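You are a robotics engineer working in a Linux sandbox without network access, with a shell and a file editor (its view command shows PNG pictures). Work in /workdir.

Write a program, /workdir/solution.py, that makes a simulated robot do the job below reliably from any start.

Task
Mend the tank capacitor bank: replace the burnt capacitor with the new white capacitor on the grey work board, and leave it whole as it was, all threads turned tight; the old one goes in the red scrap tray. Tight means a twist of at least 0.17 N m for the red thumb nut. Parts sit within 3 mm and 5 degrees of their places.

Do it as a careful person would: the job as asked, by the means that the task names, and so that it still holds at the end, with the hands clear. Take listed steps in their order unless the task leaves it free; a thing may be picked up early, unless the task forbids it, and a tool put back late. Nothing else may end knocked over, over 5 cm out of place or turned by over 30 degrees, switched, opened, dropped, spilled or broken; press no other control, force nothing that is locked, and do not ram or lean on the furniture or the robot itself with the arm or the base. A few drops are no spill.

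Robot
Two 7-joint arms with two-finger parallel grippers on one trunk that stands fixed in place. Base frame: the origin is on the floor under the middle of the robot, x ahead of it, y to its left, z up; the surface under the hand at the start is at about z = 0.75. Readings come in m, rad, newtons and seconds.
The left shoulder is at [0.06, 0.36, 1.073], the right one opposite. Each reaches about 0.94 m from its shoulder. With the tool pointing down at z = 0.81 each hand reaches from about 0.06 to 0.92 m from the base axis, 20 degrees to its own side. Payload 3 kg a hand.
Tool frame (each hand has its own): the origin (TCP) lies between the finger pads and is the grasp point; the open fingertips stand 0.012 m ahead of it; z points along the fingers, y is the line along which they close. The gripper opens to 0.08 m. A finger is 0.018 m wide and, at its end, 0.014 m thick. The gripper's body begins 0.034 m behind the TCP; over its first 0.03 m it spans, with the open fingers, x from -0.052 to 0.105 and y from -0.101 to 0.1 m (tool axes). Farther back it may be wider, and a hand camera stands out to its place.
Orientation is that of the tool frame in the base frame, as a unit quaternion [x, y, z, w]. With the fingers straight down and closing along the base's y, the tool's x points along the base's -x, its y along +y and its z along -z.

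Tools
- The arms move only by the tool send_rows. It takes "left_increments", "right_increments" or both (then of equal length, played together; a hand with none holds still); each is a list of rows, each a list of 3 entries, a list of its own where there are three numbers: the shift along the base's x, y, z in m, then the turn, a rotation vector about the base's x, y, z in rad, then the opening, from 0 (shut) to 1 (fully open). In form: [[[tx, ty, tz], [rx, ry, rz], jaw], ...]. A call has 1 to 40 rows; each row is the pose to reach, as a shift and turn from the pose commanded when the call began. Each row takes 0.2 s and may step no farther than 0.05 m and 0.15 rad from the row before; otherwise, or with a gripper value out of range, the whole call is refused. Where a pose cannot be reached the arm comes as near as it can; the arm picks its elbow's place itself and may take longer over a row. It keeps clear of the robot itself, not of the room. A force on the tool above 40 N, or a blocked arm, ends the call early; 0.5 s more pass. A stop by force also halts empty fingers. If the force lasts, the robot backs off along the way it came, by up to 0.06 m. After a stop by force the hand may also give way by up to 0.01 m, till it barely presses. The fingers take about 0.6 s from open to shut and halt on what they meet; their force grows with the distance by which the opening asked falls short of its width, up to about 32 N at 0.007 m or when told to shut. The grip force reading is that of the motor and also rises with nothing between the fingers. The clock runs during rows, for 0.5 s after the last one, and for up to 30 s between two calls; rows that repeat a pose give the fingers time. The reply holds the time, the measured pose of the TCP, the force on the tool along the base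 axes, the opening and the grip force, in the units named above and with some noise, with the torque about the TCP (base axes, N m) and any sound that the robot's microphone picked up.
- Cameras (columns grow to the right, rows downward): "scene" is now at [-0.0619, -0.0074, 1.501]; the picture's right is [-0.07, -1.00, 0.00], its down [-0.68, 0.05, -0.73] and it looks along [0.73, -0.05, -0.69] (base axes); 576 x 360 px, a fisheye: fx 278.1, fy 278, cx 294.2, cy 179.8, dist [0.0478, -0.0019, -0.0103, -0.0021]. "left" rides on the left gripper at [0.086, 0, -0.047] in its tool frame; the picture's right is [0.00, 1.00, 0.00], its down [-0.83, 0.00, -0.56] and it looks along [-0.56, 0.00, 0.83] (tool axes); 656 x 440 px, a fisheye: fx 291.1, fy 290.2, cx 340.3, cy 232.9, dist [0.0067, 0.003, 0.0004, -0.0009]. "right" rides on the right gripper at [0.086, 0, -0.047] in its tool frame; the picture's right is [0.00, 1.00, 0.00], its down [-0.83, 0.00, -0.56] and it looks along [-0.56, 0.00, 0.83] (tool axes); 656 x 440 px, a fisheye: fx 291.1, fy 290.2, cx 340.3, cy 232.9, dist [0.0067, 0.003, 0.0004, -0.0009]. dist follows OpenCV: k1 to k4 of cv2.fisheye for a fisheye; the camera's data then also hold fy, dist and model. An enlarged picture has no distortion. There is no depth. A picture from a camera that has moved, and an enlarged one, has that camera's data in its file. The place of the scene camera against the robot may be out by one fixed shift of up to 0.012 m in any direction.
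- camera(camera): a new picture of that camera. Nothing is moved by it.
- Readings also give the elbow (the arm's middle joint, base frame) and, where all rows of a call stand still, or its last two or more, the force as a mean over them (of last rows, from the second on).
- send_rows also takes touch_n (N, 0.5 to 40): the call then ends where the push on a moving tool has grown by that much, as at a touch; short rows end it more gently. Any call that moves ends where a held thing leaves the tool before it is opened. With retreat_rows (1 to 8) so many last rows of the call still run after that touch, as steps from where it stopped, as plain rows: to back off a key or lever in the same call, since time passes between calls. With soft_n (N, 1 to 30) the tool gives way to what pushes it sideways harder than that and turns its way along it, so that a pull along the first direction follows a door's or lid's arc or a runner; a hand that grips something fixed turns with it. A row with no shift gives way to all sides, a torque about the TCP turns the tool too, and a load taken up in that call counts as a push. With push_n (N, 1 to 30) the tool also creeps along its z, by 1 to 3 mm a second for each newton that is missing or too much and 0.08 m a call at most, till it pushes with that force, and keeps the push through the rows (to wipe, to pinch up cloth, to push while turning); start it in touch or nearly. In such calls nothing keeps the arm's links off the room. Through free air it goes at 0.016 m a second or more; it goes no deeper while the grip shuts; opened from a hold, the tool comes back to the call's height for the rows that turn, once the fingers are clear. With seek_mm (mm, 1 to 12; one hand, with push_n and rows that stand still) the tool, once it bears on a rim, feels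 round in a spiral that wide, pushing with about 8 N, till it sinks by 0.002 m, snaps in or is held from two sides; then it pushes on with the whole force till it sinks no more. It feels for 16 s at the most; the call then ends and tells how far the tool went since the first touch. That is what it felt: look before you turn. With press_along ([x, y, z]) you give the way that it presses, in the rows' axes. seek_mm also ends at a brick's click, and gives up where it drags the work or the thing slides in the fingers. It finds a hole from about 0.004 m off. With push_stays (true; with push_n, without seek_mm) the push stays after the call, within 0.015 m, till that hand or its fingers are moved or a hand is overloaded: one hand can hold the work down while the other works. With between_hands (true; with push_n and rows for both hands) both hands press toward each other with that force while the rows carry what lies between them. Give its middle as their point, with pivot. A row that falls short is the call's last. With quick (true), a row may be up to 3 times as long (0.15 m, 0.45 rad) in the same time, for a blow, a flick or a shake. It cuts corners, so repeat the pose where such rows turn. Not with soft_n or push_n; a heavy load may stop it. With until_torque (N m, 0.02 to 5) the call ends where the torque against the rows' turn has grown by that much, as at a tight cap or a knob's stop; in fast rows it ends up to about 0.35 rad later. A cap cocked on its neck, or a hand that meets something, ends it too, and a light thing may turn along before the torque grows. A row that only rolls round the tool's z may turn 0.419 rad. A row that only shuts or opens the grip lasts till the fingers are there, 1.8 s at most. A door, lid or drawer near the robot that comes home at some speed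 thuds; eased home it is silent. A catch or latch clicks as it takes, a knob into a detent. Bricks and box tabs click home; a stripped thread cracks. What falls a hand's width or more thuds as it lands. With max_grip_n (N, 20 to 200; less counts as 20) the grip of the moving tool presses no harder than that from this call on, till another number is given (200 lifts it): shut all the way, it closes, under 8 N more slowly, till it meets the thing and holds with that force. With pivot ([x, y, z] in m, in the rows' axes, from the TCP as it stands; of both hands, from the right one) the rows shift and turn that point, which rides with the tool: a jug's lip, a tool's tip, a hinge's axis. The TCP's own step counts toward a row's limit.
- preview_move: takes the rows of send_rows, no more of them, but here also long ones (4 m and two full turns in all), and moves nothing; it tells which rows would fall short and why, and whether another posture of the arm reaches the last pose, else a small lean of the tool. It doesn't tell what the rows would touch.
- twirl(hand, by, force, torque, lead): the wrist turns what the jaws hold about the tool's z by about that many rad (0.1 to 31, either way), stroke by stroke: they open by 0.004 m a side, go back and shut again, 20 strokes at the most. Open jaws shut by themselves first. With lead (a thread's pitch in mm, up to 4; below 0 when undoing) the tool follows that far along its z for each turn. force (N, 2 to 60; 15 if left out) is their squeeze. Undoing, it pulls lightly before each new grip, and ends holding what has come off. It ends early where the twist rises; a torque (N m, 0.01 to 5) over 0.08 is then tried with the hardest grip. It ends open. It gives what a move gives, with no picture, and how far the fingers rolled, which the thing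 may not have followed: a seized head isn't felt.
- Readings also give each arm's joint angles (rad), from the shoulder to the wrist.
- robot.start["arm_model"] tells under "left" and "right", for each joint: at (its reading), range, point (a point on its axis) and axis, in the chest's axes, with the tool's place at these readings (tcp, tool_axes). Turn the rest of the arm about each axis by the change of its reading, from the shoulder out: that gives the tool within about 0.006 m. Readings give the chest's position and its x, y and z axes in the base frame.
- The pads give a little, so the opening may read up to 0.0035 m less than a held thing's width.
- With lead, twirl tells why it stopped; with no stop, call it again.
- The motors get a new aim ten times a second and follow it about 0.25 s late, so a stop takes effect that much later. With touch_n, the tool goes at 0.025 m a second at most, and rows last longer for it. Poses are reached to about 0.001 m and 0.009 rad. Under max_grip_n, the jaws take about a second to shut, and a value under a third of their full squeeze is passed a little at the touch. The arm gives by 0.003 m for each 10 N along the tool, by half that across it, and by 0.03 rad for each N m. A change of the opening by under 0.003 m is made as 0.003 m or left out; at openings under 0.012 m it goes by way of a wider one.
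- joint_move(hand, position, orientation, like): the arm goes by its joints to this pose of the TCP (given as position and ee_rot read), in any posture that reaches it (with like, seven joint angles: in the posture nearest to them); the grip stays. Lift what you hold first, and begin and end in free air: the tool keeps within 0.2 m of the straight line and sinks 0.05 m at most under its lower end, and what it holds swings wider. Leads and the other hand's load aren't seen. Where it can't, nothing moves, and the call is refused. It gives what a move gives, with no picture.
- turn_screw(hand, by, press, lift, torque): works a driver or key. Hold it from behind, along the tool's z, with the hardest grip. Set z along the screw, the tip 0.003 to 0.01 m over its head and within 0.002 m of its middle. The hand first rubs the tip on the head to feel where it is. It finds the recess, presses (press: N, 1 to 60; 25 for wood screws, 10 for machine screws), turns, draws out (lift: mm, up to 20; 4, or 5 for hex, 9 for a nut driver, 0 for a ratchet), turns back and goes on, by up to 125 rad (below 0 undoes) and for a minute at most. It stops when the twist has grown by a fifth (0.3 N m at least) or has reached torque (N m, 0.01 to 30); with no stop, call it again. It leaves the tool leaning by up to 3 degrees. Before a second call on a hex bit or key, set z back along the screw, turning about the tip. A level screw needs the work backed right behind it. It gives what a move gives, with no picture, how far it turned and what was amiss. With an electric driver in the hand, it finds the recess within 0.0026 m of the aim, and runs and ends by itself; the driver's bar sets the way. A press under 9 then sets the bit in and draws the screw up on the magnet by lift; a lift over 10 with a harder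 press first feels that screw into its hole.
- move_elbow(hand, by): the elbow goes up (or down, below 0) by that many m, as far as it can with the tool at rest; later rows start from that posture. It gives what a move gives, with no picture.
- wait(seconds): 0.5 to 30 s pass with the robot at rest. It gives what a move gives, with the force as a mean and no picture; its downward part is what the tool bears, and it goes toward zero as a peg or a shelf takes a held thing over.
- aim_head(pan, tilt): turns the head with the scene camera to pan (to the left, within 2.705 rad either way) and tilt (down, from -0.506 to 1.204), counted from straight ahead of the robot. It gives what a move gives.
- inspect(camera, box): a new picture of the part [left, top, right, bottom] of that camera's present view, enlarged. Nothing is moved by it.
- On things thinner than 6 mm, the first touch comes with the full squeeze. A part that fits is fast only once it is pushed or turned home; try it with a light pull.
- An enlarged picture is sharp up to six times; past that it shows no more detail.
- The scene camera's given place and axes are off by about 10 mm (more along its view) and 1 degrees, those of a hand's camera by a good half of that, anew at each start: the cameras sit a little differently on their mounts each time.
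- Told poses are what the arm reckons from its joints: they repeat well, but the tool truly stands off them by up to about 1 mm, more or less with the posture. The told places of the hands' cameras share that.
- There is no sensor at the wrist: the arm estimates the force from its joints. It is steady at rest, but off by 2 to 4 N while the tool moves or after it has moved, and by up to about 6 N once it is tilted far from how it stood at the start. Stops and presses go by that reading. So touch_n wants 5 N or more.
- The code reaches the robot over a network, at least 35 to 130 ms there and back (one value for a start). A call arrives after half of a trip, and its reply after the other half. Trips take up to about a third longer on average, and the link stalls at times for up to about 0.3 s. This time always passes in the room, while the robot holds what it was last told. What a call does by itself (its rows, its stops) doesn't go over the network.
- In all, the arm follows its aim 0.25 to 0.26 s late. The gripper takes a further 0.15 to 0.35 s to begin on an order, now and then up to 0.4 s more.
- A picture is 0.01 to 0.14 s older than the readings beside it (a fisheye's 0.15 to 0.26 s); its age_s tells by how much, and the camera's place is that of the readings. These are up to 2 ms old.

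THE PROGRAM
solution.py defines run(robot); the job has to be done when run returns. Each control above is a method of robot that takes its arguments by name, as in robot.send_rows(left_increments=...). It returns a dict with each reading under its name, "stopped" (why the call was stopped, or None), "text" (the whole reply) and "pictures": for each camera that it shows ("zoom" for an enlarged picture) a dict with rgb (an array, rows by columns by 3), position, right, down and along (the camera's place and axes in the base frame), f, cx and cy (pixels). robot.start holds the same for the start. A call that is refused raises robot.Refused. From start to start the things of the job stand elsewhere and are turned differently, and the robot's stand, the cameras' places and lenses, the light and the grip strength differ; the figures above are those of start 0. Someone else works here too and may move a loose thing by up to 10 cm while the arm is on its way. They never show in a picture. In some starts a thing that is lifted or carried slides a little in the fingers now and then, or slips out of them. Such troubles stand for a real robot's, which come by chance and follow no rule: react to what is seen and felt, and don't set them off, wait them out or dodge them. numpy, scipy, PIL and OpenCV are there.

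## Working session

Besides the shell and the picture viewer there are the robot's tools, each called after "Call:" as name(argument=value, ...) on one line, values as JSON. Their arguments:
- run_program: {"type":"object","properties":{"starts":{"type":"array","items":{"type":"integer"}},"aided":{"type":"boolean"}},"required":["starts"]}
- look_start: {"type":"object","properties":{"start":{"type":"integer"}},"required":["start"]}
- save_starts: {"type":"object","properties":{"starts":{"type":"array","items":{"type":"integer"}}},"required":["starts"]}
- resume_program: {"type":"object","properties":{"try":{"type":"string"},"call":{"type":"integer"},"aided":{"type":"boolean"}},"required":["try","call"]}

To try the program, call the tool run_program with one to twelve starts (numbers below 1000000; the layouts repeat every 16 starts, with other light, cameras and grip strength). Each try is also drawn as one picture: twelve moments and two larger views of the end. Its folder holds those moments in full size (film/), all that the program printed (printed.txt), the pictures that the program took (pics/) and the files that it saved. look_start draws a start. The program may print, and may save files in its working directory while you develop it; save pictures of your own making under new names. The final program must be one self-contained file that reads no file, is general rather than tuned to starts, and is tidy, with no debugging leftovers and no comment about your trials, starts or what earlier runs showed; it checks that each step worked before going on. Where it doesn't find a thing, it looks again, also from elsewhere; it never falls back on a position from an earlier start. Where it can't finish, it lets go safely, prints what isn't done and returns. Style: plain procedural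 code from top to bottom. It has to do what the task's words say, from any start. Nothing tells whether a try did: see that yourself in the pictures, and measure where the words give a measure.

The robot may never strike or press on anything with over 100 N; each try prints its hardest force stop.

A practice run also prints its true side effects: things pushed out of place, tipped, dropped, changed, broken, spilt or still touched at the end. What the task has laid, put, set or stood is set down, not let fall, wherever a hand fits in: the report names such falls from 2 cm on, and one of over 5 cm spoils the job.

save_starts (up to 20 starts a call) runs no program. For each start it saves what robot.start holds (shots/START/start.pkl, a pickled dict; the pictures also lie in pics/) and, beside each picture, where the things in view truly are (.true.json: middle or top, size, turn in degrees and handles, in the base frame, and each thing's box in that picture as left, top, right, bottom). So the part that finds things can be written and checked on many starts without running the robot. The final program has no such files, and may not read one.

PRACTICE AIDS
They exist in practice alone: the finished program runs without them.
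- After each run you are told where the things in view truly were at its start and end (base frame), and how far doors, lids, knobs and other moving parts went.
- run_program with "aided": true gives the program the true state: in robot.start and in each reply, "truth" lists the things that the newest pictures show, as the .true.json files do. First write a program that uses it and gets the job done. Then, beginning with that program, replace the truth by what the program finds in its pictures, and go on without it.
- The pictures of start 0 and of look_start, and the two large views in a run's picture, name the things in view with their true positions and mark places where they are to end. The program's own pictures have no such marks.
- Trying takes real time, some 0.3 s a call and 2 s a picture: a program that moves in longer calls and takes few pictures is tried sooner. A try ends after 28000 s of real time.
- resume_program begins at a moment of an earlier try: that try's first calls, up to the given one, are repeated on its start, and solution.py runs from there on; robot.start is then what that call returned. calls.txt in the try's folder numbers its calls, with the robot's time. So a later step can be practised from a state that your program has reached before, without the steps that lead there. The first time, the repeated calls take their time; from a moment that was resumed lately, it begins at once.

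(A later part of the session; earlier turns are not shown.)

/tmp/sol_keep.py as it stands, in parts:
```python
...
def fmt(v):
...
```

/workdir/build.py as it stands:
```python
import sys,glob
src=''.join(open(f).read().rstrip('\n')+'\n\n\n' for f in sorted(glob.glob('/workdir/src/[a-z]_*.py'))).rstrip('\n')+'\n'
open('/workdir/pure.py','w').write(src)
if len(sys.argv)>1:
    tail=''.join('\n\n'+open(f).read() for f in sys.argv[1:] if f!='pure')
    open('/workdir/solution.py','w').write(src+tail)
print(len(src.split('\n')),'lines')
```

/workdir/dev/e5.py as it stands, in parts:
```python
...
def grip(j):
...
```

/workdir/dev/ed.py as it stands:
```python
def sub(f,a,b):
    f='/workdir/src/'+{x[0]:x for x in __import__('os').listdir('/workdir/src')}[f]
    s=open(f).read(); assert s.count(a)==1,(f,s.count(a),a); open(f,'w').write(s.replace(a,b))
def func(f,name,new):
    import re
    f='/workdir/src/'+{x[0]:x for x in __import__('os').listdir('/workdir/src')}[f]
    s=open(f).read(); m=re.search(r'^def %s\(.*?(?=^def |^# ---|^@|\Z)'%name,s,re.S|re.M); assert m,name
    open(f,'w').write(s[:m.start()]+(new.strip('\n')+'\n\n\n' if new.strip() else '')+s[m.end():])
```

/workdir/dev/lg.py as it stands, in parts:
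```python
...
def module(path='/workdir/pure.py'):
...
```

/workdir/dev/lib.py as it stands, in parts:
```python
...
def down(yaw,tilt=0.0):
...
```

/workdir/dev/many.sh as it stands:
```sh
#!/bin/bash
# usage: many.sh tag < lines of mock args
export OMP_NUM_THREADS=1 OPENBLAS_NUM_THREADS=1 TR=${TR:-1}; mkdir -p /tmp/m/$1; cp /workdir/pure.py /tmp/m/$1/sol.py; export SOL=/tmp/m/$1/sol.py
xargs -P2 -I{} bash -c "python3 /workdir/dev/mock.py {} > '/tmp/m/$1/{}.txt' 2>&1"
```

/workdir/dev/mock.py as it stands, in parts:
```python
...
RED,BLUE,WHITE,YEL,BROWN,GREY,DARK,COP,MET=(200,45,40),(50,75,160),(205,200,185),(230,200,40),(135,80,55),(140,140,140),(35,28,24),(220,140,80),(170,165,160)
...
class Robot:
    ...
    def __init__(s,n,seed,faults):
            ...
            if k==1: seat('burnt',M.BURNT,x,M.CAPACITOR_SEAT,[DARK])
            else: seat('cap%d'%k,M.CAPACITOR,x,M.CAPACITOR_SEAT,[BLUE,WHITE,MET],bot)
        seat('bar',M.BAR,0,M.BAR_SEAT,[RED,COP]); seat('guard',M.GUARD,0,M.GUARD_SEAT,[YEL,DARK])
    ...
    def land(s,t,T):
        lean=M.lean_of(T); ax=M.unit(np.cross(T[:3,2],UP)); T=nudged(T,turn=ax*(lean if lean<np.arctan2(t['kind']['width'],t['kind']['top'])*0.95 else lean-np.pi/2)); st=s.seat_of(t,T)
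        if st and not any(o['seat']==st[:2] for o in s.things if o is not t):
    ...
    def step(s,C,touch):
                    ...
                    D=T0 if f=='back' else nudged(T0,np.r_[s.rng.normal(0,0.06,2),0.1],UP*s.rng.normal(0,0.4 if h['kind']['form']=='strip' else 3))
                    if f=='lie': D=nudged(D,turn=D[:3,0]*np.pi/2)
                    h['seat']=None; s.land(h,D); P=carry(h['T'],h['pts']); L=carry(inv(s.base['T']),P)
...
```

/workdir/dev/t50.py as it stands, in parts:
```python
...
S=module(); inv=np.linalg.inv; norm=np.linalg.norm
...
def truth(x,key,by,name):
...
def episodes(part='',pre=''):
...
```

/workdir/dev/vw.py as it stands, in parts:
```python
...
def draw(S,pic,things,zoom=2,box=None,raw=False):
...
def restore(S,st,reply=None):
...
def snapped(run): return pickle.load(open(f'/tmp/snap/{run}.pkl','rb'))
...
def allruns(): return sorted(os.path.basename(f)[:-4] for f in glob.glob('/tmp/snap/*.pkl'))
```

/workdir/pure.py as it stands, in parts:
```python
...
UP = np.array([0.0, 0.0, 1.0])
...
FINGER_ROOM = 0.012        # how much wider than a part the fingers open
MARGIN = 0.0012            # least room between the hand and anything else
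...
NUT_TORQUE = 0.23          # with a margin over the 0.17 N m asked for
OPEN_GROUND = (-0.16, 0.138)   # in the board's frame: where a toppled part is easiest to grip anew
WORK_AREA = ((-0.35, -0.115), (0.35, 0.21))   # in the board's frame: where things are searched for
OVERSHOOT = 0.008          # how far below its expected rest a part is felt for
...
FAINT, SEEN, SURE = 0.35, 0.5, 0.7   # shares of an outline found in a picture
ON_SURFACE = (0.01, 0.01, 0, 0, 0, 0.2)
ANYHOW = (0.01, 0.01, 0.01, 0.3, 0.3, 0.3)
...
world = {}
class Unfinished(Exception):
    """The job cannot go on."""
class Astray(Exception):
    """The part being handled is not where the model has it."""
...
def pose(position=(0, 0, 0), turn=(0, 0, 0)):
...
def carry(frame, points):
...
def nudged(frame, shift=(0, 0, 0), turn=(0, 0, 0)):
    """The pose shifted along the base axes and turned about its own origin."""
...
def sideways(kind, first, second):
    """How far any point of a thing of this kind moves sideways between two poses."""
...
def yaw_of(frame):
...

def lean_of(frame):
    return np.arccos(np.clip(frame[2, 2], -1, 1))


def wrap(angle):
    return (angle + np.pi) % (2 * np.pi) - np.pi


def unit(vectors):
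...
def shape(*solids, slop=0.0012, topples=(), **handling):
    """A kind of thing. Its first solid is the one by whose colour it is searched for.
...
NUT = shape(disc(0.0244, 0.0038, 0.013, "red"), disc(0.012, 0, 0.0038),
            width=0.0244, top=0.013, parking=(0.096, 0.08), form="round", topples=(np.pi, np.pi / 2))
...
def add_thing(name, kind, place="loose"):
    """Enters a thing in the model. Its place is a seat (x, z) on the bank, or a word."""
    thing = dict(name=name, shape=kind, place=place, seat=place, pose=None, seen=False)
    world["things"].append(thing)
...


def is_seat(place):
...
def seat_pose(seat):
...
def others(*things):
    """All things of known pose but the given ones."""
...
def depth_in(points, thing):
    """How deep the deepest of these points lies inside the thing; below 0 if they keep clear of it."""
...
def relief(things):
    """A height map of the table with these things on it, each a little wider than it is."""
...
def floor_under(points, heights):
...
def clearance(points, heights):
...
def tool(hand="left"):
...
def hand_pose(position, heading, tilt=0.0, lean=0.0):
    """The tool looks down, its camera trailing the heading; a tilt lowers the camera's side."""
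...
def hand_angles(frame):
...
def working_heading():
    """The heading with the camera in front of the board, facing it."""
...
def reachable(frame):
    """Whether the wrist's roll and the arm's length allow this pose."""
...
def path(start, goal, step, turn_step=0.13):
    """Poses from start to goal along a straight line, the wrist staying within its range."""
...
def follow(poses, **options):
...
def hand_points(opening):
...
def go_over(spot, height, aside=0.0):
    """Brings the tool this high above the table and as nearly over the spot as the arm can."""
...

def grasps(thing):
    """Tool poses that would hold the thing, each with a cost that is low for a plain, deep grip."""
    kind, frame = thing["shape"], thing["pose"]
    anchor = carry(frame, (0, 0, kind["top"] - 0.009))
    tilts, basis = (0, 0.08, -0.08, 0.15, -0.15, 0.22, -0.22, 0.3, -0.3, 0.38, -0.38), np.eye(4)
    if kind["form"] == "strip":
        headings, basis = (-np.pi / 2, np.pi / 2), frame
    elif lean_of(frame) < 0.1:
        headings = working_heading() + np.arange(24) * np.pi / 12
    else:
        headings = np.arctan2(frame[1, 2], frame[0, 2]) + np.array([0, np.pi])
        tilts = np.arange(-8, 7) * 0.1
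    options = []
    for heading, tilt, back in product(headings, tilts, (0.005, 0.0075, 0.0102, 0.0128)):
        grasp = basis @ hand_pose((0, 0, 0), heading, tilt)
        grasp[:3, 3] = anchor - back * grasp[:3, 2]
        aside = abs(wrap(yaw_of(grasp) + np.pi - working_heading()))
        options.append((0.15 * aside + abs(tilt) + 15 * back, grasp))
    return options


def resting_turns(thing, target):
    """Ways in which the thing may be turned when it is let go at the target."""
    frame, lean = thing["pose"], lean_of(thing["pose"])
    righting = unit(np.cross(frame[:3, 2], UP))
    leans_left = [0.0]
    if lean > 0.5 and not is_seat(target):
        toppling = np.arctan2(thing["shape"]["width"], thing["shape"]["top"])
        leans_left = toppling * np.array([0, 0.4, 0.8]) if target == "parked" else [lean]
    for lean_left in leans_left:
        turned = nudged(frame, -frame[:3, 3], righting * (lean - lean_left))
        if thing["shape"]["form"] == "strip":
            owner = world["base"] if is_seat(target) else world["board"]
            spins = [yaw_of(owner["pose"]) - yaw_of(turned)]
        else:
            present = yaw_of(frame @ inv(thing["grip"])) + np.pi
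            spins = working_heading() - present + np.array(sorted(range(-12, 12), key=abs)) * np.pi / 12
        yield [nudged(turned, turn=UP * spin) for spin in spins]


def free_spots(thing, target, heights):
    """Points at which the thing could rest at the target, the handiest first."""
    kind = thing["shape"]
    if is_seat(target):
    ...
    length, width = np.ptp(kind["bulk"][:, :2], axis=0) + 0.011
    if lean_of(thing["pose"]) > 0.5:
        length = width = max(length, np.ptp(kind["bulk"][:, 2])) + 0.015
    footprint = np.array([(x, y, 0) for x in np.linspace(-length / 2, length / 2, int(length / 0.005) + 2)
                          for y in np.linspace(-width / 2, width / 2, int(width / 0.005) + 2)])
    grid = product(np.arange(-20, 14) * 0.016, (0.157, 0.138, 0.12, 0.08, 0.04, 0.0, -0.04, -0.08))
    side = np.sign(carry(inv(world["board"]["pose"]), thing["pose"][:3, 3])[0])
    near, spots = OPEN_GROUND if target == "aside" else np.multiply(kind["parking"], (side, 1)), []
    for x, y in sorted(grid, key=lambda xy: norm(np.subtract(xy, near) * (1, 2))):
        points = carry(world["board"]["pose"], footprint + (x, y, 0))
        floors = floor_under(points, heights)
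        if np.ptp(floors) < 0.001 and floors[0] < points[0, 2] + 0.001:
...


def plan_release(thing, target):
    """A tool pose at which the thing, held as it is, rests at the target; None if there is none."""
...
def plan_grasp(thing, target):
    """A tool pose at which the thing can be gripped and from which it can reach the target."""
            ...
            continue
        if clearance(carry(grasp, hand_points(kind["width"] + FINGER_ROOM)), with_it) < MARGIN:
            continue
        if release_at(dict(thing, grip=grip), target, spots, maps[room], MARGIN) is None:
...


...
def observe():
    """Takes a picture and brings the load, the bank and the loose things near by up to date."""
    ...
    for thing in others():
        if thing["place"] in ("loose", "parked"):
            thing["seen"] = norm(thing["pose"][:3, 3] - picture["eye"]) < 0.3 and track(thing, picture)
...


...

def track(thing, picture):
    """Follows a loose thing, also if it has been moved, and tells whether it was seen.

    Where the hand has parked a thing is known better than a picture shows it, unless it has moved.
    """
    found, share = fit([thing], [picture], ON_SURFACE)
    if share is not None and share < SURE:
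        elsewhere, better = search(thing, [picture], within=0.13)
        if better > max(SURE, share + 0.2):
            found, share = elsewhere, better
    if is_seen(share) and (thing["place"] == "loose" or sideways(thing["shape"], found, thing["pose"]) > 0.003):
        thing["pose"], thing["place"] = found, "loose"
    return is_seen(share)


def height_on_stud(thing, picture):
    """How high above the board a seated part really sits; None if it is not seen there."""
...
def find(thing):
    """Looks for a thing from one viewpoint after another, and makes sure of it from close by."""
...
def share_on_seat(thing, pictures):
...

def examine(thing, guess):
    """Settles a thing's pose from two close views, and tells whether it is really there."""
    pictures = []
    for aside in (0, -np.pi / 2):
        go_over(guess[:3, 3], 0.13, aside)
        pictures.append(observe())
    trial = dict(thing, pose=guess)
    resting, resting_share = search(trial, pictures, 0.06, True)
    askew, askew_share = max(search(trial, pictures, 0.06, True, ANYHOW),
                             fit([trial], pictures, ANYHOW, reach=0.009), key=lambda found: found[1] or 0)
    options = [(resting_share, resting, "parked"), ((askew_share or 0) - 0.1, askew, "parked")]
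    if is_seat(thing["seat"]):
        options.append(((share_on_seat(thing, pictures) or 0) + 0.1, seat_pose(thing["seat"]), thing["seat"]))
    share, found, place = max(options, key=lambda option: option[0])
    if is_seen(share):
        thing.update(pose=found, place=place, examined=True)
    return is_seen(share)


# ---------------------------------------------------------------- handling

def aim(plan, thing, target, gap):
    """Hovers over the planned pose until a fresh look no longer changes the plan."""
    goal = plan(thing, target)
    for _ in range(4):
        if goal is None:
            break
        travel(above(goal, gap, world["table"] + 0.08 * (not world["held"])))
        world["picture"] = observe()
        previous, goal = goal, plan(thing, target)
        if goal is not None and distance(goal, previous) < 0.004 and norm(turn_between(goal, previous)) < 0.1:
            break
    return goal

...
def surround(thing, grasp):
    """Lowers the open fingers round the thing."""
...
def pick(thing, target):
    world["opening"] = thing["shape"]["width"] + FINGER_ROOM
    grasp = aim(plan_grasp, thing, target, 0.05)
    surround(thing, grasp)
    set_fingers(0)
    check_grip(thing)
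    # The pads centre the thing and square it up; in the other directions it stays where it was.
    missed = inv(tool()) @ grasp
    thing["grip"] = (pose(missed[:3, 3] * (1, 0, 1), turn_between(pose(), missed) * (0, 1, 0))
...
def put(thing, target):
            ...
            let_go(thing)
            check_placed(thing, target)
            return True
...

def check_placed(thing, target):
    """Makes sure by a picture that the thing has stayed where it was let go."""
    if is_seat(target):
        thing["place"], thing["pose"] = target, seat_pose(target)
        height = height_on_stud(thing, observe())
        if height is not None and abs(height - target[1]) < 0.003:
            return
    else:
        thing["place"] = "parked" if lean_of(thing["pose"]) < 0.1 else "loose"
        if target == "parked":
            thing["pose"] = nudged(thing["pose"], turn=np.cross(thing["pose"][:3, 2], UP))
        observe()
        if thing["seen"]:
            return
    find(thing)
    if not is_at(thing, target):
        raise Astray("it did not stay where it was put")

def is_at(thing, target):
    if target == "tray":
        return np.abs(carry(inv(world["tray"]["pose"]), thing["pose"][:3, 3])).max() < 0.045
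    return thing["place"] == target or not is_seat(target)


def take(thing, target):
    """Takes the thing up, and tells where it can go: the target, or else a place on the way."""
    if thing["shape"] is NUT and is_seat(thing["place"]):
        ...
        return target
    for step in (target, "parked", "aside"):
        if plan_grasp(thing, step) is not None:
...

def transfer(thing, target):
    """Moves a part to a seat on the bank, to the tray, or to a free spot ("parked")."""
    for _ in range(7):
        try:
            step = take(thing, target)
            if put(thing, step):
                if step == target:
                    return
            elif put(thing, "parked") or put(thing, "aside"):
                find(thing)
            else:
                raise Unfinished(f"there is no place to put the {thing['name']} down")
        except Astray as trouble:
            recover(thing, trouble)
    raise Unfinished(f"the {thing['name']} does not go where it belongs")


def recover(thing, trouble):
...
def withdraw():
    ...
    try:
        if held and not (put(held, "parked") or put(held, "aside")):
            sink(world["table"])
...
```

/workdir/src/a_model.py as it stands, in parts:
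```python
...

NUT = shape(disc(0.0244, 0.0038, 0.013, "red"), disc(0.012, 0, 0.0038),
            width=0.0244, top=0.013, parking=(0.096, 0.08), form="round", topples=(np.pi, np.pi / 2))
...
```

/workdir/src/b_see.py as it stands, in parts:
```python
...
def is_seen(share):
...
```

View /tmp/v.png

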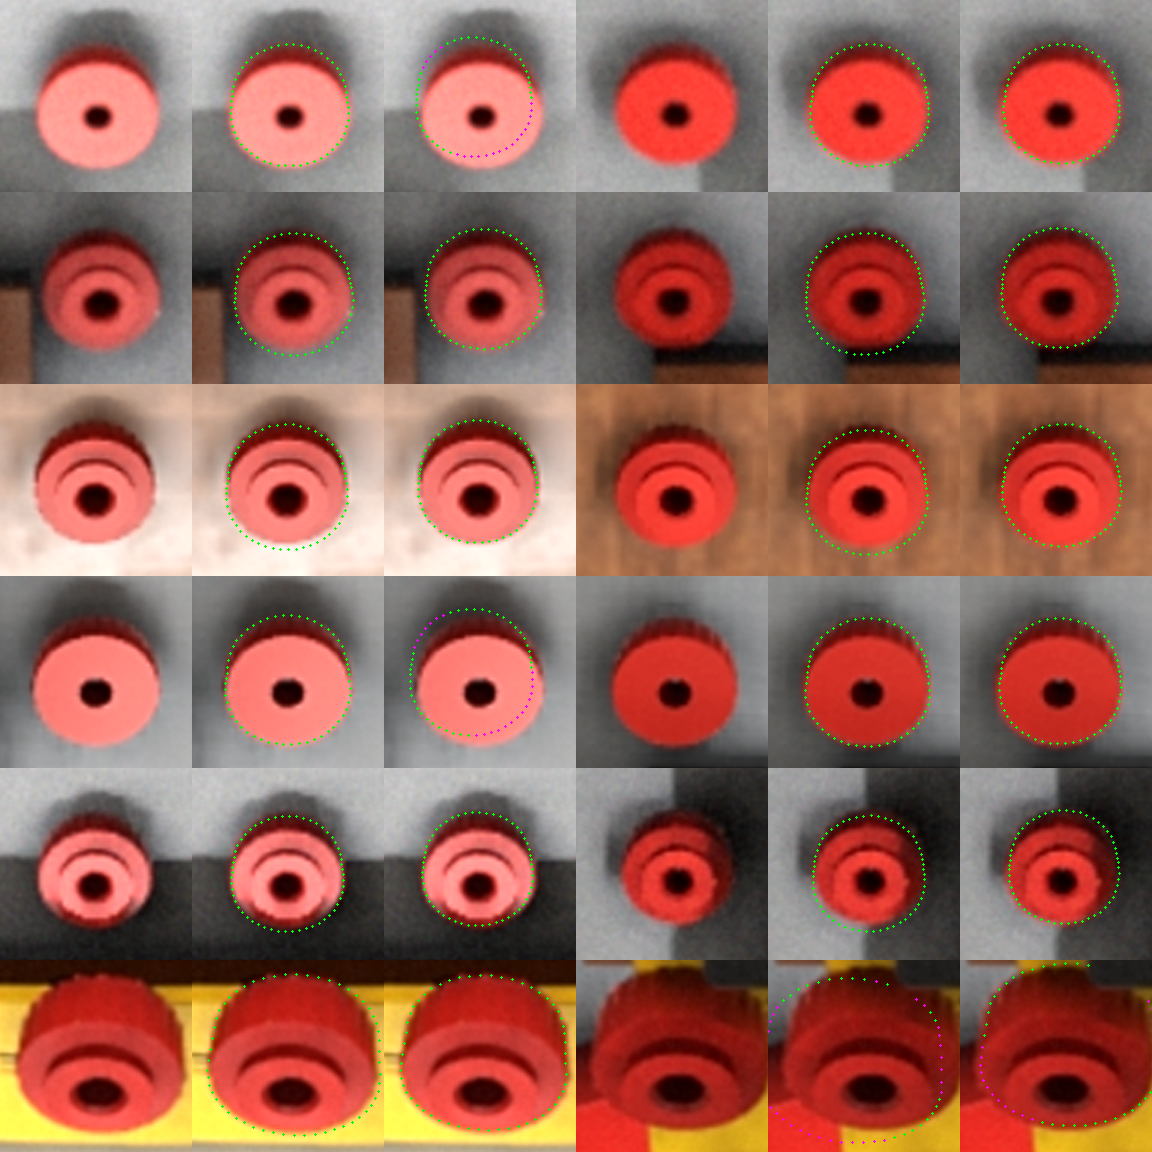

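```bash
cd /workdir/dev; cat > t52.py <<'EOF'
from t50 import *
for run,c,name,key,pics in episodes('nut'):
    P=[]; t=None
    for i,st,x in pics[:3]:
        by,pic=restore(S,st,x); t=truth(x,key,by,name) or t; P.append(pic)
    if t is None or t['tilt']==90 or abs(t['centre'][2]-0.853)<0.002: continue
    th=dict(by[name],pose=S.pose(np.array(t['centre'])-(0,0,0.0065),(0,0,0)))
    f,sh=S.fit([th],P[1:],(0.01,0.01,0.01,0,0,0),reach=0.006)
    a,r=np.meshgrid(np.arange(24)*np.pi/12,np.linspace(0.006,0.0105,6)); ring=np.c_[(r*np.cos(a)).ravel(),(r*np.sin(a)).ravel(),np.full(a.size,0.013)]
    g=S.fit([th],P[1:],S.ON_SURFACE,reach=0.006)[0]
    q=[]
    for p in P:
        v=S.sample(p,p['image'],S.carry(g,ring)[None])[0].sum(1); q.append(np.percentile(v,10)/np.median(v))
    print(run,c,'tilt',t['tilt'],'dz %.1f'%((f[2,3]-th['pose'][2,3])*1e3),'%.2f'%sh,np.round(q,2),'table %.4f'%S.world['table'])
EOF
python3 t52.py
```

```text
016_start39 39 tilt 0 dz 0.9 1.00 [0.98 0.98 0.97] table 0.7500
017_start1 39 tilt 0 dz 0.3 1.00 [0.98 0.94 0.92] table 0.7501
017_start1 83 tilt 180 dz -2.0 1.00 [0.77 0.7  0.82] table 0.7501
017_start10 39 tilt 180 dz -2.2 1.00 [0.55 0.74 0.8 ] table 0.7500
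017_start10 56 tilt 180 dz -1.9 1.00 [0.79 0.73 0.78] table 0.7500
017_start10 100 tilt 0 dz 0.8 1.00 [0.94 0.95 0.92] table 0.7500
017_start14 39 tilt 180 dz -2.1 1.00 [0.55 0.51 0.52] table 0.7499
017_start14 66 tilt 180 dz -2.5 1.00 [0.71 0.7  0.74] table 0.7499
017_start5 39 tilt 180 dz -3.1 0.83 [0.62 0.5  0.52] table 0.7502
017_start6 39 tilt 0 dz -0.2 1.00 [0.97 0.96 0.92] table 0.7502
017_start7 102 tilt 0 dz 1.3 1.00 [0.95 0.95 0.94] table 0.7502
017_start9 39 tilt 0 dz 1.6 1.00 [0.59 0.53 0.69] table 0.7498
017_start9 63 tilt 0 dz 2.1 1.00 [0.97 0.96 0.94] table 0.7498
```

```bash
cd /workdir/dev; cat > t53.py <<'EOF'
from t50 import *
# plainness of the top of parked nuts in all pictures, by model pose
a,r=np.meshgrid(np.arange(24)*np.pi/12,np.linspace(0.006,0.0098,5)); ring=np.c_[(r*np.cos(a)).ravel(),(r*np.sin(a)).ravel(),np.full(a.size,0.013)]
Q={0:[],180:[]}; bad=[]
for run in allruns():
    if not run.startswith(('017','018')): continue
    for kind,i,st,x in snapped(run):
        if kind!='pic' or i<30: continue
        by=None
        T=x['truth']; T=T['things'] if isinstance(T,dict) else T
        for t in T:
            if 'thumb' not in t['name'] or t['centre'][2]>0.77 or t.get('tilt',0) not in (0,180): continue
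            if by is None: by,pic=restore(S,st,x)
            if norm(t['centre']-pic['eye'])>0.24 or st['held']: continue
            nm=min(('nut 1','nut 2'),key=lambda n:9 if by[n]['pose'] is None else norm(by[n]['pose'][:3,3]-t['centre']))
            if by[nm]['pose'] is None or norm(by[nm]['pose'][:3,3]-t['centre'])>0.012: nm=[n for n in ('nut 1','nut 2') if by[n]['pose'] is None][0]
            th=dict(by[nm],pose=S.pose(np.array(t['centre'])-(0,0,0.0065)))
            g,sh=S.fit([th],[pic],S.ON_SURFACE,reach=0.006)
            if (sh or 0)<0.7: continue
            P=S.carry(g,ring); f=S.unhidden(pic,P,S.others(th))
            if f.mean()<0.9: continue
            v=S.sample(pic,pic['image'],P[f][None])[0][:,0]; q=np.percentile(v,8)/np.median(v); Q[t.get('tilt',0)].append(q)
            if (q<0.87)!=(t.get('tilt',0)==180):
                u,w=S.project(pic,P[:1])[0].astype(int); im=draw(S,pic,[],3,(u-36,w-30,u+24,w+30))
                if im.shape[:2]==(180,180): cv2.putText(im,'%.2f'%q,(2,20),0,0.7,(0,255,0),2); bad.append(im)
for k,v in Q.items(): print(k,len(v),np.percentile(v,(0,1,5,25,50,75,95,100)).round(2))
bad=bad[:14]; bad+=[np.zeros((180,180,3),np.uint8)]*(14-len(bad)); cv2.imwrite('/tmp/v.png',np.vstack([np.hstack(bad[:7]),np.hstack(bad[7:])]))
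EOF
python3 t53.py
```

```text
0 544 [0.62 0.72 0.89 0.96 0.98 0.99 0.99 1.  ]
180 54 [0.33 0.35 0.41 0.58 0.68 0.8  0.86 0.91]
```

View /tmp/v.png

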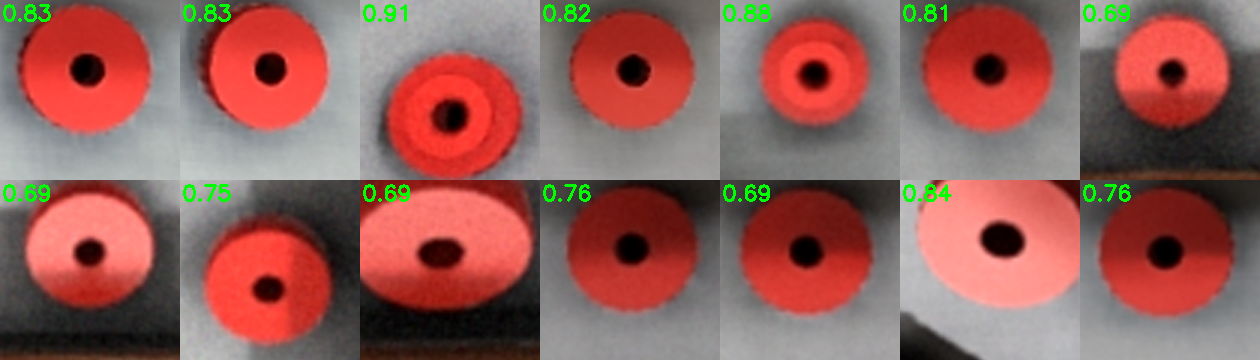

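```bash
cd /workdir/dev; python3 - <<'EOF'
s=open('t53.py').read()
s=s.replace("v=S.sample(pic,pic['image'],P[f][None])[0][:,0]; q=np.percentile(v,8)/np.median(v); Q[t.get('tilt',0)].append(q)",
"""top=S.carry(g,(0,0,0.013)); d=pic['eye']-top
            if norm(d[:2])<0.25*d[2] or norm(d[:2])>1.2*d[2]: continue
            an=np.arctan2(d[1],d[0])+np.linspace(-0.6,0.6,7); rays=top+np.c_[np.cos(an),np.sin(an),0*an][:,None]*np.linspace(0.004,0.012,17)[:,None]
            red=S.sample(pic,pic['image'],rays)[...,0].mean(0); q=(red/np.minimum(np.maximum.accumulate(red),np.maximum.accumulate(red[::-1])[::-1])).min(); Q[t.get('tilt',0)].append(q)""").replace("q<0.87","q<0.9")
open('t54.py','w').write(s)
EOF
python3 t54.py
```

```text
0 325 [0.99 0.99 0.99 1.   1.   1.   1.   1.  ]
180 38 [0.31 0.33 0.38 0.59 0.71 0.8  0.9  0.97]
```

```bash
cd /workdir; cat > /tmp/e3.py <<'EOF'
exec(open('/workdir/dev/ed.py').read())
sub('a','''def lean_of(frame):
    return np.arccos(np.clip(frame[2, 2], -1, 1))
''','''def lean_of(frame):
    return np.arccos(np.clip(frame[2, 2], -1, 1))


def slant_of(grip):
    """How far the hand leans when the part that it holds in this grip is upright."""
    return np.pi - lean_of(grip)
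''')
sub('a','''place=place, seat=place, pose=None, seen=False)''','''place=place, seat=place, pose=None, known=None, seen=False)''')
sub('a','''    """Enters a thing in the model. Its place is a seat (x, z) on the bank, or a word."""''',
'''    """Enters a thing in the model. Its place is a seat (x, z) on the bank, or a word; known is
    the pose in which the hand left it or a close look found it."""''')
sub('a','OPEN_GROUND = (-0.16, 0.138)','OPEN_GROUND = (-0.19, 0.138)')
sub('a','''WORK_AREA =''','''STEEP = 0.45               # a hand that has to lean more than this cannot feel a part onto its seat
WORK_AREA =''')
# ---- planning
func('d','grasps','''
def grasps(thing):
    """Tool poses that would hold the thing, each with a cost that is low for a plain, deep grip."""
    kind, frame = thing["shape"], thing["pose"]
    basis, headings = np.eye(4), working_heading() + np.arange(24) * np.pi / 12
    if kind["form"] == "strip":
        basis = pose(turn=UP * yaw_of(frame)) @ pose(turn=(0, -np.arcsin(frame[2, 0]), 0))
        headings = (-np.pi / 2, np.pi / 2)
    elif abs(frame[2, 2]) < 0.99:
        headings = np.arctan2(frame[1, 2], frame[0, 2]) + np.array([0, np.pi])
    depths, rises = (0.009,), (0.005, 0.0075, 0.0102, 0.0128)
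    if lean_of(frame) > STEEP:
        depths, rises = (0.009, 0.003, -0.002, kind["top"] / 2, kind["top"] - 0.009), rises[:2]
    options = []
    for heading, tilt in product(headings, np.arange(-11, 8) * 0.075):
        turned = basis @ hand_pose((0, 0, 0), heading, tilt)
        cost = slant_of(inv(turned) @ frame) + 0.15 * abs(wrap(yaw_of(turned) + np.pi - working_heading()))
        for depth, rise in product(depths, rises):
            grasp = turned.copy()
            grasp[:3, 3] = carry(frame, (0, 0, kind["top"] - depth)) + UP * rise
            options.append((cost + 15 * rise + 10 * abs(depth - 0.009), grasp))
    return options


def way_in(thing, grasp, heights):
    """The pose to which the open hand can come straight down, to go on along its fingers to the
    grasp; None if the thing itself, or anything on this height map, is in the way."""
    points = hand_points(thing["shape"]["width"] + FINGER_ROOM)
    if depth_in(carry(grasp, points), thing) < -MARGIN:
        for entry in (grasp, grasp @ pose(UP * -0.025)):
            if clearance(carry(entry, points), heights) > MARGIN:
                return entry
    return None
''')
func('d','resting_turns','''
def resting_turns(thing, target):
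    """Ways in which the thing may be turned when it is let go: upright, or else leaning ever more.

    A leaning part falls toward upright when let go, if it leans less than it takes to topple it.
    """
    holder, slant = inv(thing["grip"]), slant_of(thing["grip"])
    closing = holder[:3, 1] * np.copysign(1, holder[:3, 1] @ np.cross(UP, holder[:3, 2]))
    if is_seat(target):
        leans = [0] if slant < STEEP else []
    else:
        leans = (0, np.pi / 2) if target == "tray" else np.arange(0, slant + 0.01, 0.1)
    for lean in leans:
        turned = pose(turn=closing * lean)
        if thing["shape"]["form"] == "strip":
            owner = world["base"] if is_seat(target) else world["board"]
            spins = [yaw_of(owner["pose"]) - yaw_of(turned)]
        else:
            present = yaw_of(turned @ holder) + np.pi
            spins = working_heading() - present + np.array(sorted(range(-12, 12), key=abs)) * np.pi / 12
        yield [nudged(turned, turn=UP * spin) for spin in spins]
''')
sub('d','''    if lean_of(thing["pose"]) > 0.5:
        length = width = max(length, np.ptp(kind["bulk"][:, 2])) + 0.015
''','''    side = np.sign(carry(inv(world["board"]["pose"]), thing["pose"][:3, 3])[0])
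    near, spots = np.multiply(kind["parking"], (side, 1)), []
    if thing["toppled"]:
        near, length, width = OPEN_GROUND, length + 0.025, width + 0.025
''')
sub('d','''    side = np.sign(carry(inv(world["board"]["pose"]), thing["pose"][:3, 3])[0])
    near, spots = OPEN_GROUND if target == "aside" else np.multiply(kind["parking"], (side, 1)), []
''','')
sub('d','''        if clearance(carry(grasp, hand_points(kind["width"] + FINGER_ROOM)), with_it) < MARGIN:
''','''        if way_in(thing, grasp, with_it) is None:
''')
sub('a','pose=None, known=None, seen=False)','pose=None, known=None,\n                 seen=False, toppled=False)')
# ---- tracking
sub('e','''if thing["place"] in ("loose", "parked"):''','''if thing["place"] == "loose":''')
func('e','track','''
def track(thing, picture):
    """Follows a loose thing, also if it has been moved, and tells whether it was seen."""
    found, share = fit([thing], [picture], ON_SURFACE)
    if share is not None and share < SURE:
        elsewhere, better = search(thing, [picture], within=0.13)
        if better > max(SURE, share + 0.2):
            found, share = elsewhere, better
    if is_seen(share):
        # A known pose is more exact than one picture is, and holds unless the thing has plainly moved.
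        stayed = thing["known"] is not None and sideways(thing["shape"], found, thing["known"]) < 0.004
        thing["pose"] = thing["known"] if stayed else found
    return is_seen(share)
''')
func('e','examine','''
def examine(thing, guess):
    """Settles a thing's pose from two close views, and tells whether it is really there."""
    pictures = []
    for aside in (0, -np.pi / 2):
        go_over(guess[:3, 3], 0.13, aside)
        pictures.append(observe())
    trial = dict(thing, pose=guess)
    resting, resting_share = search(trial, pictures, 0.06, fallen=True)
    askew, askew_share = search(trial, pictures, 0.06, fallen=True, freedom=ANYHOW)
    options = [(resting_share, resting, "loose"), (askew_share - 0.1, askew, "loose")]
    if is_seat(thing["seat"]):
        options.append(((share_on_seat(thing, pictures) or 0) + 0.1, seat_pose(thing["seat"]), thing["seat"]))
    share, found, place = max(options, key=lambda option: option[0])
    if not is_seen(share):
        return False
    if thing["shape"] is NUT and place == "loose" and abs(found[2, 2]) > 0.9:
        if any(shows_boss(found, picture) for picture in pictures) != (found[2, 2] < 0):
            found = found @ pose(UP * NUT["top"], (np.pi, 0, 0))
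    thing.update(pose=found, known=found, place=place, examined=True, toppled=lean_of(found) > STEEP)
    return True


def shows_boss(frame, picture):
    """Whether a nut that lies flat shows the dark flank of its boss, and so is upside down."""
    top = carry(frame, UP * NUT["top"] / 2) + UP * NUT["top"] / 2
    toward = picture["eye"] - top
    angles = np.arctan2(toward[1], toward[0]) + np.linspace(-0.6, 0.6, 7)
    rays = np.c_[np.cos(angles), np.sin(angles), 0 * angles][:, None] * np.linspace(0.004, 0.012, 17)[:, None]
    red = sample(picture, picture["image"], top + rays)[..., 0].mean(0)
    brim = np.minimum(np.maximum.accumulate(red), np.maximum.accumulate(red[::-1])[::-1])
    return bool((red < 0.94 * brim).any())
''')
# ---- handling
sub('f','''    grasp = aim(plan_grasp, thing, target, 0.05)
    surround(thing, grasp)
''','''    grasp = aim(plan_grasp, thing, target, 0.05)
    entry = None if grasp is None else way_in(thing, grasp, relief(others()))
    surround(thing, entry)
    if entry is not grasp and not follow(path(tool(), grasp, 0.005), touch_n=8):
        raise Astray("the fingers met something on their way to it")
''')
func('f','check_placed','''
def check_placed(thing, target):
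    """Makes sure by a picture of where the thing has come to rest."""
    if is_seat(target):
        thing["place"], thing["pose"] = target, seat_pose(target)
        height = height_on_stud(thing, observe())
        stayed = height is not None and abs(height - target[1]) < 0.003
    else:
        upright = lean_of(thing["pose"]) < 0.06
        thing["pose"] = nudged(thing["pose"], turn=np.cross(thing["pose"][:3, 2], UP))
        thing["place"], thing["known"] = "loose", thing["pose"]
        observe()
        stayed = upright and thing["seen"] and not thing["toppled"]
    if not stayed:
        find(thing)
''')
func('f','is_at','''
def is_at(thing, target):
    if target == "tray":
        middle = carry(inv(world["tray"]["pose"]) @ thing["pose"], UP * thing["shape"]["top"] / 2)
        return np.abs(middle).max() < 0.036
    return thing["place"] == target if is_seat(target) else not thing["toppled"]
''')
sub('f','for step in (target, "parked", "aside"):','for step in (target, "parked"):')
sub('f','''tells where it can go: the target, or else a place on the way."""''','''tells where it can go: the target, or else a free spot on the way."""''')
func('f','transfer','''
def transfer(thing, target):
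    """Moves a part to a seat on the bank, to the tray, or to a free spot ("parked")."""
    for _ in range(10):
        try:
            step = take(thing, target)
            if put(thing, step):
                if step == target and is_at(thing, target):
                    return
            elif put(thing, "parked"):
                find(thing)
            else:
                raise Unfinished(f"there is no place to put the {thing['name']} down")
        except Astray as trouble:
            recover(thing, trouble)
    raise Unfinished(f"the {thing['name']} does not go where it belongs")
''')
sub('g','if held and not (put(held, "parked") or put(held, "aside")):','if held and not put(held, "parked"):')
EOF
python3 /tmp/e3.py; python3 build.py; grep -n '"parked"\|"aside"' src/*.py | cut -c1-150; cat dev/dropper.py
```

```text
1404 lines
src/f_handle.py:131:    for step in (target, "parked"):
src/f_handle.py:139:    """Moves a part to a seat on the bank, to the tray, or to a free spot ("parked")."""
src/f_handle.py:146:            elif put(thing, "parked"):
src/g_run.py:123:        transfer(part, "parked")
src/g_run.py:145:        if held and not put(held, "parked"):
_rng=np.random.default_rng(); _lift=lift; _send=send; _due={}
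def lift(thing):
    _lift(thing)
    _due.clear()
    if thing['name'] not in _done.get('names',()) and _rng.random()<0.5: _due.update(rows=int(_rng.integers(1,11)))
_done={}
def send(rows,**options):
    if _due and world['held'] and not options:
        k=_due['rows']
        if k>len(rows): _due['rows']-=len(rows)
        else:
            _due.clear(); h=world['held']; o=(h['shape']['width']+0.008)/FULL_OPENING
            k=max(k-1,0); rows=[[r[0],r[1],r[2] if i<k else o] for i,r in enumerate(rows[:k+2])]
            world['reading']=world['robot'].send_rows(left_increments=rows)
            print('DROP',h['name'],'t',world['reading']['t'])
            return _send([row(UP*0.0)])
    return _send(rows,**options)
```

```bash
cd /workdir; sed -i 's/disc(0.012, 0, 0.0038)/disc(0.016, 0, 0.0038)/' src/a_model.py; python3 build.py; python3 - <<'EOF'
s=open('/workdir/dev/mock.py').read()
s=s.replace("[BLUE,WHITE,MET],bot","[BLUE,WHITE,BLUE,MET]")
s=s.replace("T=nudged(T,turn=ax*(lean if lean<np.arctan2(t['kind']['width'],t['kind']['top'])*0.95 else lean-np.pi/2))",
"tip={id(M.NUT):1.25,id(M.GUARD):1.3,id(M.BAR):1.15,id(M.SLEEVE):0.76}.get(id(t['kind']),0.48); rest=0 if lean<tip else 2.16 if t['kind'] is M.GUARD else np.pi if lean>1.95 and t['kind'] is M.NUT else np.pi/2; T=nudged(T,turn=ax*(lean-rest))")
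s=s.replace("if f=='lie': D=nudged(D,turn=D[:3,0]*np.pi/2)","if f in('lie','flip'): D=nudged(D,turn=D[:3,0]*s.rng.choice([-1,1])*(np.pi/2 if f=='lie' else 3.1))")
open('/workdir/dev/mock.py','w').write(s)
EOF
printf '%s\n' "0 0 drop1=flip drop4=lie" "1 1 drop8=lie drop14=flip" "14 2 drop6=lie drop2=lie" "5 3 drop3=lie drop7=lie" | dev/many.sh a2; for f in /tmp/m/a2/*.txt; do echo "== $f"; grep -A200 DROP "$f" | grep -v "search\|sink\|height_on\|twirl\|touch \['\(board\|table\)\|seat fall" | awk '/DROP/{n=14} n>0{print; n--} /VERDICT|Stopped|Error|CRASH/{print}' | cut -c1-150; done
```

```text
1404 lines
== /tmp/m/a2/0 0 drop1=flip drop4=lie.txt
   [mock 242] DROP sleeve0 lie [-204.   87.    9.] yaw 21
Looking for the sleeve 1 again: it slipped out of the fingers.
 245.8  > find sleeve 1
 254.8     examine sleeve 1 <-203.9 86.9 8.9 y-24.9 l90.0> = True <-204.0 87.0 8.9 y-24.3 l90.0> loose
   [mock 264] pick 5 sleeve0 grip [ 4.9  0.  10.7] heading -69 tilt -0.45
   [mock 274] release sleeve0 [-192.  144.   -6.] fall 5.7 lean 0.00
 276.0  > find sleeve 1
 283.7     examine sleeve 1 <-191.7 143.9 -6.2 y-0.5 l0.0> = True <-191.8 143.9 -6.2 y0.4 l0.0> loose
 283.7  > transfer sleeve 2 parked
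   [mock 295] pick 6 sleeve1 grip [ 0.2 -0.  19.2] heading -45 tilt 0.00
   [mock 306] release sleeve1 [ 65. 120.  -6.] fall -0.1 lean 0.00
 308.4  > transfer bus bar parked
   [mock 315] pick 7 bar grip [-0.5 -0.  20.8] heading -45 tilt 0.00
   [mock 325] release bar [-48. 120.  -6.] fall -0.1 lean 0.00
VERDICT ok t 729 own cpu 15 pictures 67
== /tmp/m/a2/1 1 drop8=lie drop14=flip.txt
   [mock 327] DROP new lie [ 74. 102.  13.] yaw -16
Looking for the new capacitor again: it slipped out of the fingers.
 330.7  > find new capacitor
 349.0     examine new capacitor <114.8 127.1 9.5 y-61.7 l90.0> = True <74.1 102.2 12.4 y118.9 l89.9> loose
   [mock 370] pick 9 new grip [25.8  0.  35.1] heading 74 tilt -0.83
   [mock 384] release new [-192.  138.   -6.] fall 0.3 lean 0.00
 386.7  > find new capacitor
 395.8     examine new capacitor <-192.4 138.3 -6.2 y-1.4 l0.0> = True <-192.4 138.3 -6.2 y-0.5 l0.0> loose
   [mock 408] pick 10 new grip [-0.6 -0.  41.9] heading -45 tilt 0.00
 420.4  > transfer bus bar (0,0.06)
   [mock 428] pick 11 bar grip [-0.5 -0.  20.3] heading -45 tilt 0.00
   [mock 439] touch ['cap2', 'seat']
 442.1  > transfer sleeve 2 (0.084,0.063)
   [mock 448] pick 12 sleeve1 grip [-0.4 -0.  13.4] heading -45 tilt 0.00
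   [mock 493] DROP guard flip [-48. 130.  10.] yaw 54
Looking for the guard again: it slipped out of the fingers.
 496.8  > find guard
 507.4     examine guard <-47.7 129.6 10.2 y8.9 l56.2> = True <-47.8 129.7 10.2 y-171.2 l56.2> loose
Stopped: the fingers cannot get round the guard. Not done: putting the bank together, tightening the nuts.
Stopped: the fingers cannot get round the guard. Not done: putting the bank together, tightening the nuts.
 507.4  > withdraw
VERDICT ['guard', 'nut0', 'nut1'] t 521 own cpu 40 pictures 56
VERDICT ['guard', 'nut0', 'nut1'] t 521 own cpu 40 pictures 56
== /tmp/m/a2/14 2 drop6=lie drop2=lie.txt
   [mock 280] DROP bar lie [ 4. 54. 10.] yaw 49
Looking for the bus bar again: it slipped out of the fingers.
 283.6  > find bus bar
 294.5     examine bus bar <4.3 54.2 10.0 y4.2 l90.0> = True <4.4 54.3 10.0 y4.2 l90.0> loose
Stopped: the fingers cannot get round the bus bar. Not done: taking the bank apart, putting the burnt capacitor in the tray, fitting the new capacitor
Stopped: the fingers cannot get round the bus bar. Not done: taking the bank apart, putting the burnt capacitor in the tray, fitting the new capacitor
 294.5  > withdraw
VERDICT ['bar', 'guard', 'sleeve0', 'nut0', 'sleeve1', 'nut1', 'new', 'burnt'] t 309 own cpu 19 pictures 24
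VERDICT ['bar', 'guard', 'sleeve0', 'nut0', 'sleeve1', 'nut1', 'new', 'burnt'] t 309 own cpu 19 pictures 24
== /tmp/m/a2/5 3 drop3=lie drop7=lie.txt
   [mock 221] DROP guard lie [-52. 112.  16.] yaw 55
Looking for the guard again: it slipped out of the fingers.
 224.0  > find guard
 226.8     track nut 1 = False <-96.0 120.5 -6.0 y113.2 l0.0> 0.2851
 237.8     track nut 1 = False <-96.0 120.5 -6.0 y113.2 l0.0> 0.2496
 237.8     examine guard <-57.1 113.3 10.4 y10.1 l56.2> = True <-52.0 113.0 16.3 y10.4 l56.2> loose
Stopped: the fingers cannot get round the guard. Not done: taking the bank apart, putting the burnt capacitor in the tray, fitting the new capacitor, 
Stopped: the fingers cannot get round the guard. Not done: taking the bank apart, putting the burnt capacitor in the tray, fitting the new capacitor, 
 237.8  > withdraw
VERDICT ['guard', 'nut0', 'nut1', 'new', 'burnt'] t 251 own cpu 17 pictures 15
VERDICT ['guard', 'nut0', 'nut1', 'new', 'burnt'] t 251 own cpu 17 pictures 15
```

```bash
cd /workdir/dev; cat > t55.py <<'EOF'
"""where can a fallen part be gripped? t55.py name lean [yaw]"""
from vw import *
import time
S=module(); inv=np.linalg.inv
name,lean=sys.argv[1],float(sys.argv[2]); yaws=[float(a) for a in sys.argv[3:]] or [0]
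ev=snapped('018_start45'); st=[e[2] for e in ev if e[2]['held']==name][0]
by=restore(S,st); S.world['held']=None; S.arm_agrees=lambda f:True
for t in by.values():
    t.setdefault('toppled',False); t.setdefault('known',None)
th=by[name]; th['place']='loose'; H=S.relief(S.others(th)); B=by['bank']['pose']
def place(x,y,yaw):
    T=B@S.pose((x,y,0.2),(0,0,yaw))@S.pose(turn=(lean,0,0)); T=S.nudged(T,(S.carry(B,(x,y,0))-S.carry(T,(0,0,th['shape']['top']/2)))*(1,1,0))
    P=S.carry(T,th['shape']['bulk']); T=S.nudged(T,-S.UP*S.clearance(P,H)); return T,S.carry(T,th['shape']['bulk'])[:,2].min()
for yaw in yaws:
  print(name,lean,'yaw',yaw,'cols x=-160,-115,-60,0,60,115,140')
  for y in (0.13,0.08,0.056,0.028,-0.028,-0.06):
    o=[]
    for x in (-0.16,-0.115,-0.06,0,0.06,0.115,0.14):
        T,low=place(x,y,yaw); th.update(pose=T,toppled=abs(lean)>0.45)
        if low>0.771: o.append('    .   '); continue
        t0=time.time(); g=S.plan_grasp(th,'parked')
        if g is None: o.append('   --   '); continue
        th['grip']=inv(g)@T; r=S.plan_release(th,'parked')
        o.append('%5.2f>%2.0f'%(S.hand_angles(g)[1],np.degrees(S.lean_of(r@th['grip']))))
    print('%4.0f'%(y*1e3),*o,flush=True)
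EOF
export OMP_NUM_THREADS=1; (python3 t55.py "nut 2" 0; python3 t55.py "bus bar" 1.5708; python3 t55.py "bus bar" -1.5708) > /tmp/o1 & python3 t55.py guard 2.16; python3 t55.py guard -2.16;  python3 t55.py "nut 2" 3.1415; wait; cat /tmp/o1
```

```text
guard 2.16 yaw 0 cols x=-160,-115,-60,0,60,115,140
 130    --       --       --       --       --       --       --   
  80     .        .        .       --       --       --       --   
  56     .        .        .       --       --       --       --   
  28     .        .       --       --       --       --       --   
 -28     .        .        .        .        .        .        .   
 -60    --       --       --       --       --       --       --   
guard -2.16 yaw 0 cols x=-160,-115,-60,0,60,115,140
 130  0.52>57  0.52>63  0.52>63  0.52>57    --       --       --   
  80     .        .        .     0.52>57    --       --       --   
  56     .        .        .     0.52>57    --     0.52>57    --   
  28     .        .        .        .        .        .        .   
 -28    --       --       --       --       --       --       --   
 -60    --       --       --       --       --       --       --   
nut 2 3.1415 yaw 0 cols x=-160,-115,-60,0,60,115,140
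 130  0.45>109 -0.82>109 -0.07>149  0.45>109  0.45>109  0.45>109  0.45>109
  80     .       --     0.52>109  0.52>109  0.52>109  0.52>109  0.52>109
  56     .       --       --     0.52>109  0.52>109 -0.82>109  0.52>109
  28 -0.45>126    --        .        .        .       --     0.52>109
 -28 -0.00>132    --        .        .        .       --       --   
 -60 -0.07>149    --       --       --       --       --       --   
nut 2 0.0 yaw 0 cols x=-160,-115,-60,0,60,115,140
 130 -0.00> 0 -0.00> 0 -0.00> 0 -0.00> 0 -0.00> 0 -0.00> 0 -0.00> 0
  80     .       --     0.07> 0  0.07> 0  0.07> 0 -0.00> 0 -0.00> 0
  56     .       --       --     0.38> 0  0.38> 0  0.15> 0  0.07> 0
  28 -0.07> 0    --        .        .        .       --       --   
 -28 -0.00> 0    --        .        .        .       --       --   
 -60 -0.00> 0    --       --       --       --       --       --   
bus bar 1.5708 yaw 0 cols x=-160,-115,-60,0,60,115,140
 130  0.07>69 -0.15>52    --    -0.15>52 -0.15>52 -0.15>52 -0.15>52
  80     .        .        .        .        .        .    -0.15>52
  56     .        .        .    -0.00>40 -0.00>40 -0.00>63    --   
  28     .        .       --       --       --     0.45>86  0.45>86
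 -28 -0.15>52 -0.15>52 -0.07>57 -0.00>63    --       --       --   
 -60 -0.00>63 -0.00>63    --       --       --       --       --   
bus bar -1.5708 yaw 0 cols x=-160,-115,-60,0,60,115,140
 130  0.53>34  0.53>34  0.53>34  0.53>34  0.53>29 -0.00>69  0.45>34
  80     .        .        .        .        .        .     0.53>29
  56     .        .       --       --       --     0.15>57  0.53>34
  28     .        .     0.45>34  0.53>29  0.53>29  0.53>29  0.53>34
 -28    --    -0.22>80    --       --       --       --       --   
 -60 -0.00>69 -0.00>69    --       --       --       --       --   
```

```bash
cd /workdir/dev; python3 - <<'EOF'
import sys; sys.argv=['x','nut 2','0']
exec(open('t55.py').read().split('for yaw in yaws')[0])
for xy in ((0.14,0.028),(0.115,0.028),(0.115,0.035),(0.121,0.033),(-0.06,0.056),(0,-0.06)):
    T,low=place(*xy,0); th.update(pose=T,toppled=False); k=th['shape']; R=[]
    for c,g in S.grasps(th):
        P=S.carry(g,S.hand_points(k['width']+S.FINGER_ROOM)); cl=P[:,2]-S.floor_under(P,H); j=cl.argmin()
        if S.reachable(g): R.append((cl[j],S.hand_angles(g)[:2].round(2),fmt(g),(S.hand_points(k['width']+S.FINGER_ROOM)[j]*1e3).round(),(S.carry(inv(B),P[j])*1e3).round()))
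    R.sort(key=lambda r:-r[0]); print(xy,fmt(T),len(R))
    for r in R[:2]: print('   %.1f'%(r[0]*1e3),*r[1:])
EOF
```

```text
(0.14, 0.028) <140.9 27.5 6.8 y0.2 l0.0> 612
   -0.2 [-1.31  0.15] <140.9 27.5 23.6 y60.0 l8.6> [ 9. 18. 12.] [159.  25.  10.]
   -0.7 [-1.31  0.23] <140.9 27.5 23.6 y60.0 l12.9> [ 9. 18. 12.] [159.  24.   9.]
(0.115, 0.028) <115.9 27.4 0.6 y0.2 l0.0> 820
   -7.2 [-1.57  0.52] <115.9 27.4 17.4 y45.0 l30.1> [  0. -23.  12.] [95. 40.  6.]
   -7.4 [ 1.57 -0.38] <115.9 27.4 17.4 y-135.0 l21.5> [ 67.   0. -54.] [85. -2. 92.]
(0.115, 0.035) <115.9 34.4 0.6 y0.2 l0.0> 898
   -0.1 [ 1.31 -0.52] <115.9 34.4 17.4 y-150.0 l30.1> [ 81. -17. -48.] [84. -3. 99.]
   -1.9 [ 1.31 -0.45] <115.9 34.4 17.4 y-150.0 l25.8> [ 73. -17. -54.] [87. -1. 97.]
(0.121, 0.033) <121.9 32.4 0.6 y0.2 l0.0> 828
   -2.7 [-1.57  0.52] <121.9 32.4 17.4 y45.0 l30.1> [ -9. -18.  12.] [99. 36. 11.]
   -3.7 [ 1.57 -0.45] <121.9 32.4 17.4 y-135.0 l25.8> [ 81.   0. -48.] [84. -4. 95.]
(-0.06, 0.056) <-59.2 54.7 0.6 y0.2 l0.0> 1444
   -4.1 [-3.93 -0.3 ] <-59.2 54.7 17.4 y-90.0 l17.2> [ 81. -17. -42.] [-43.  -9.  81.]
   -4.6 [-0.79  0.38] <-59.2 54.7 17.4 y90.0 l21.5> [  0. -80. -34.] [-140.   69.   48.]
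(0, -0.06) <1.2 -61.0 0.6 y0.2 l0.0> 393
   -38.1 [-0.79  0.15] <1.2 -61.0 17.4 y90.0 l8.6> [ 56. -17. -54.] [-17.   3.  62.]
   -40.7 [-0.79  0.15] <1.2 -61.0 14.8 y90.0 l8.6> [ 56. -17. -54.] [-17.   3.  59.]
```

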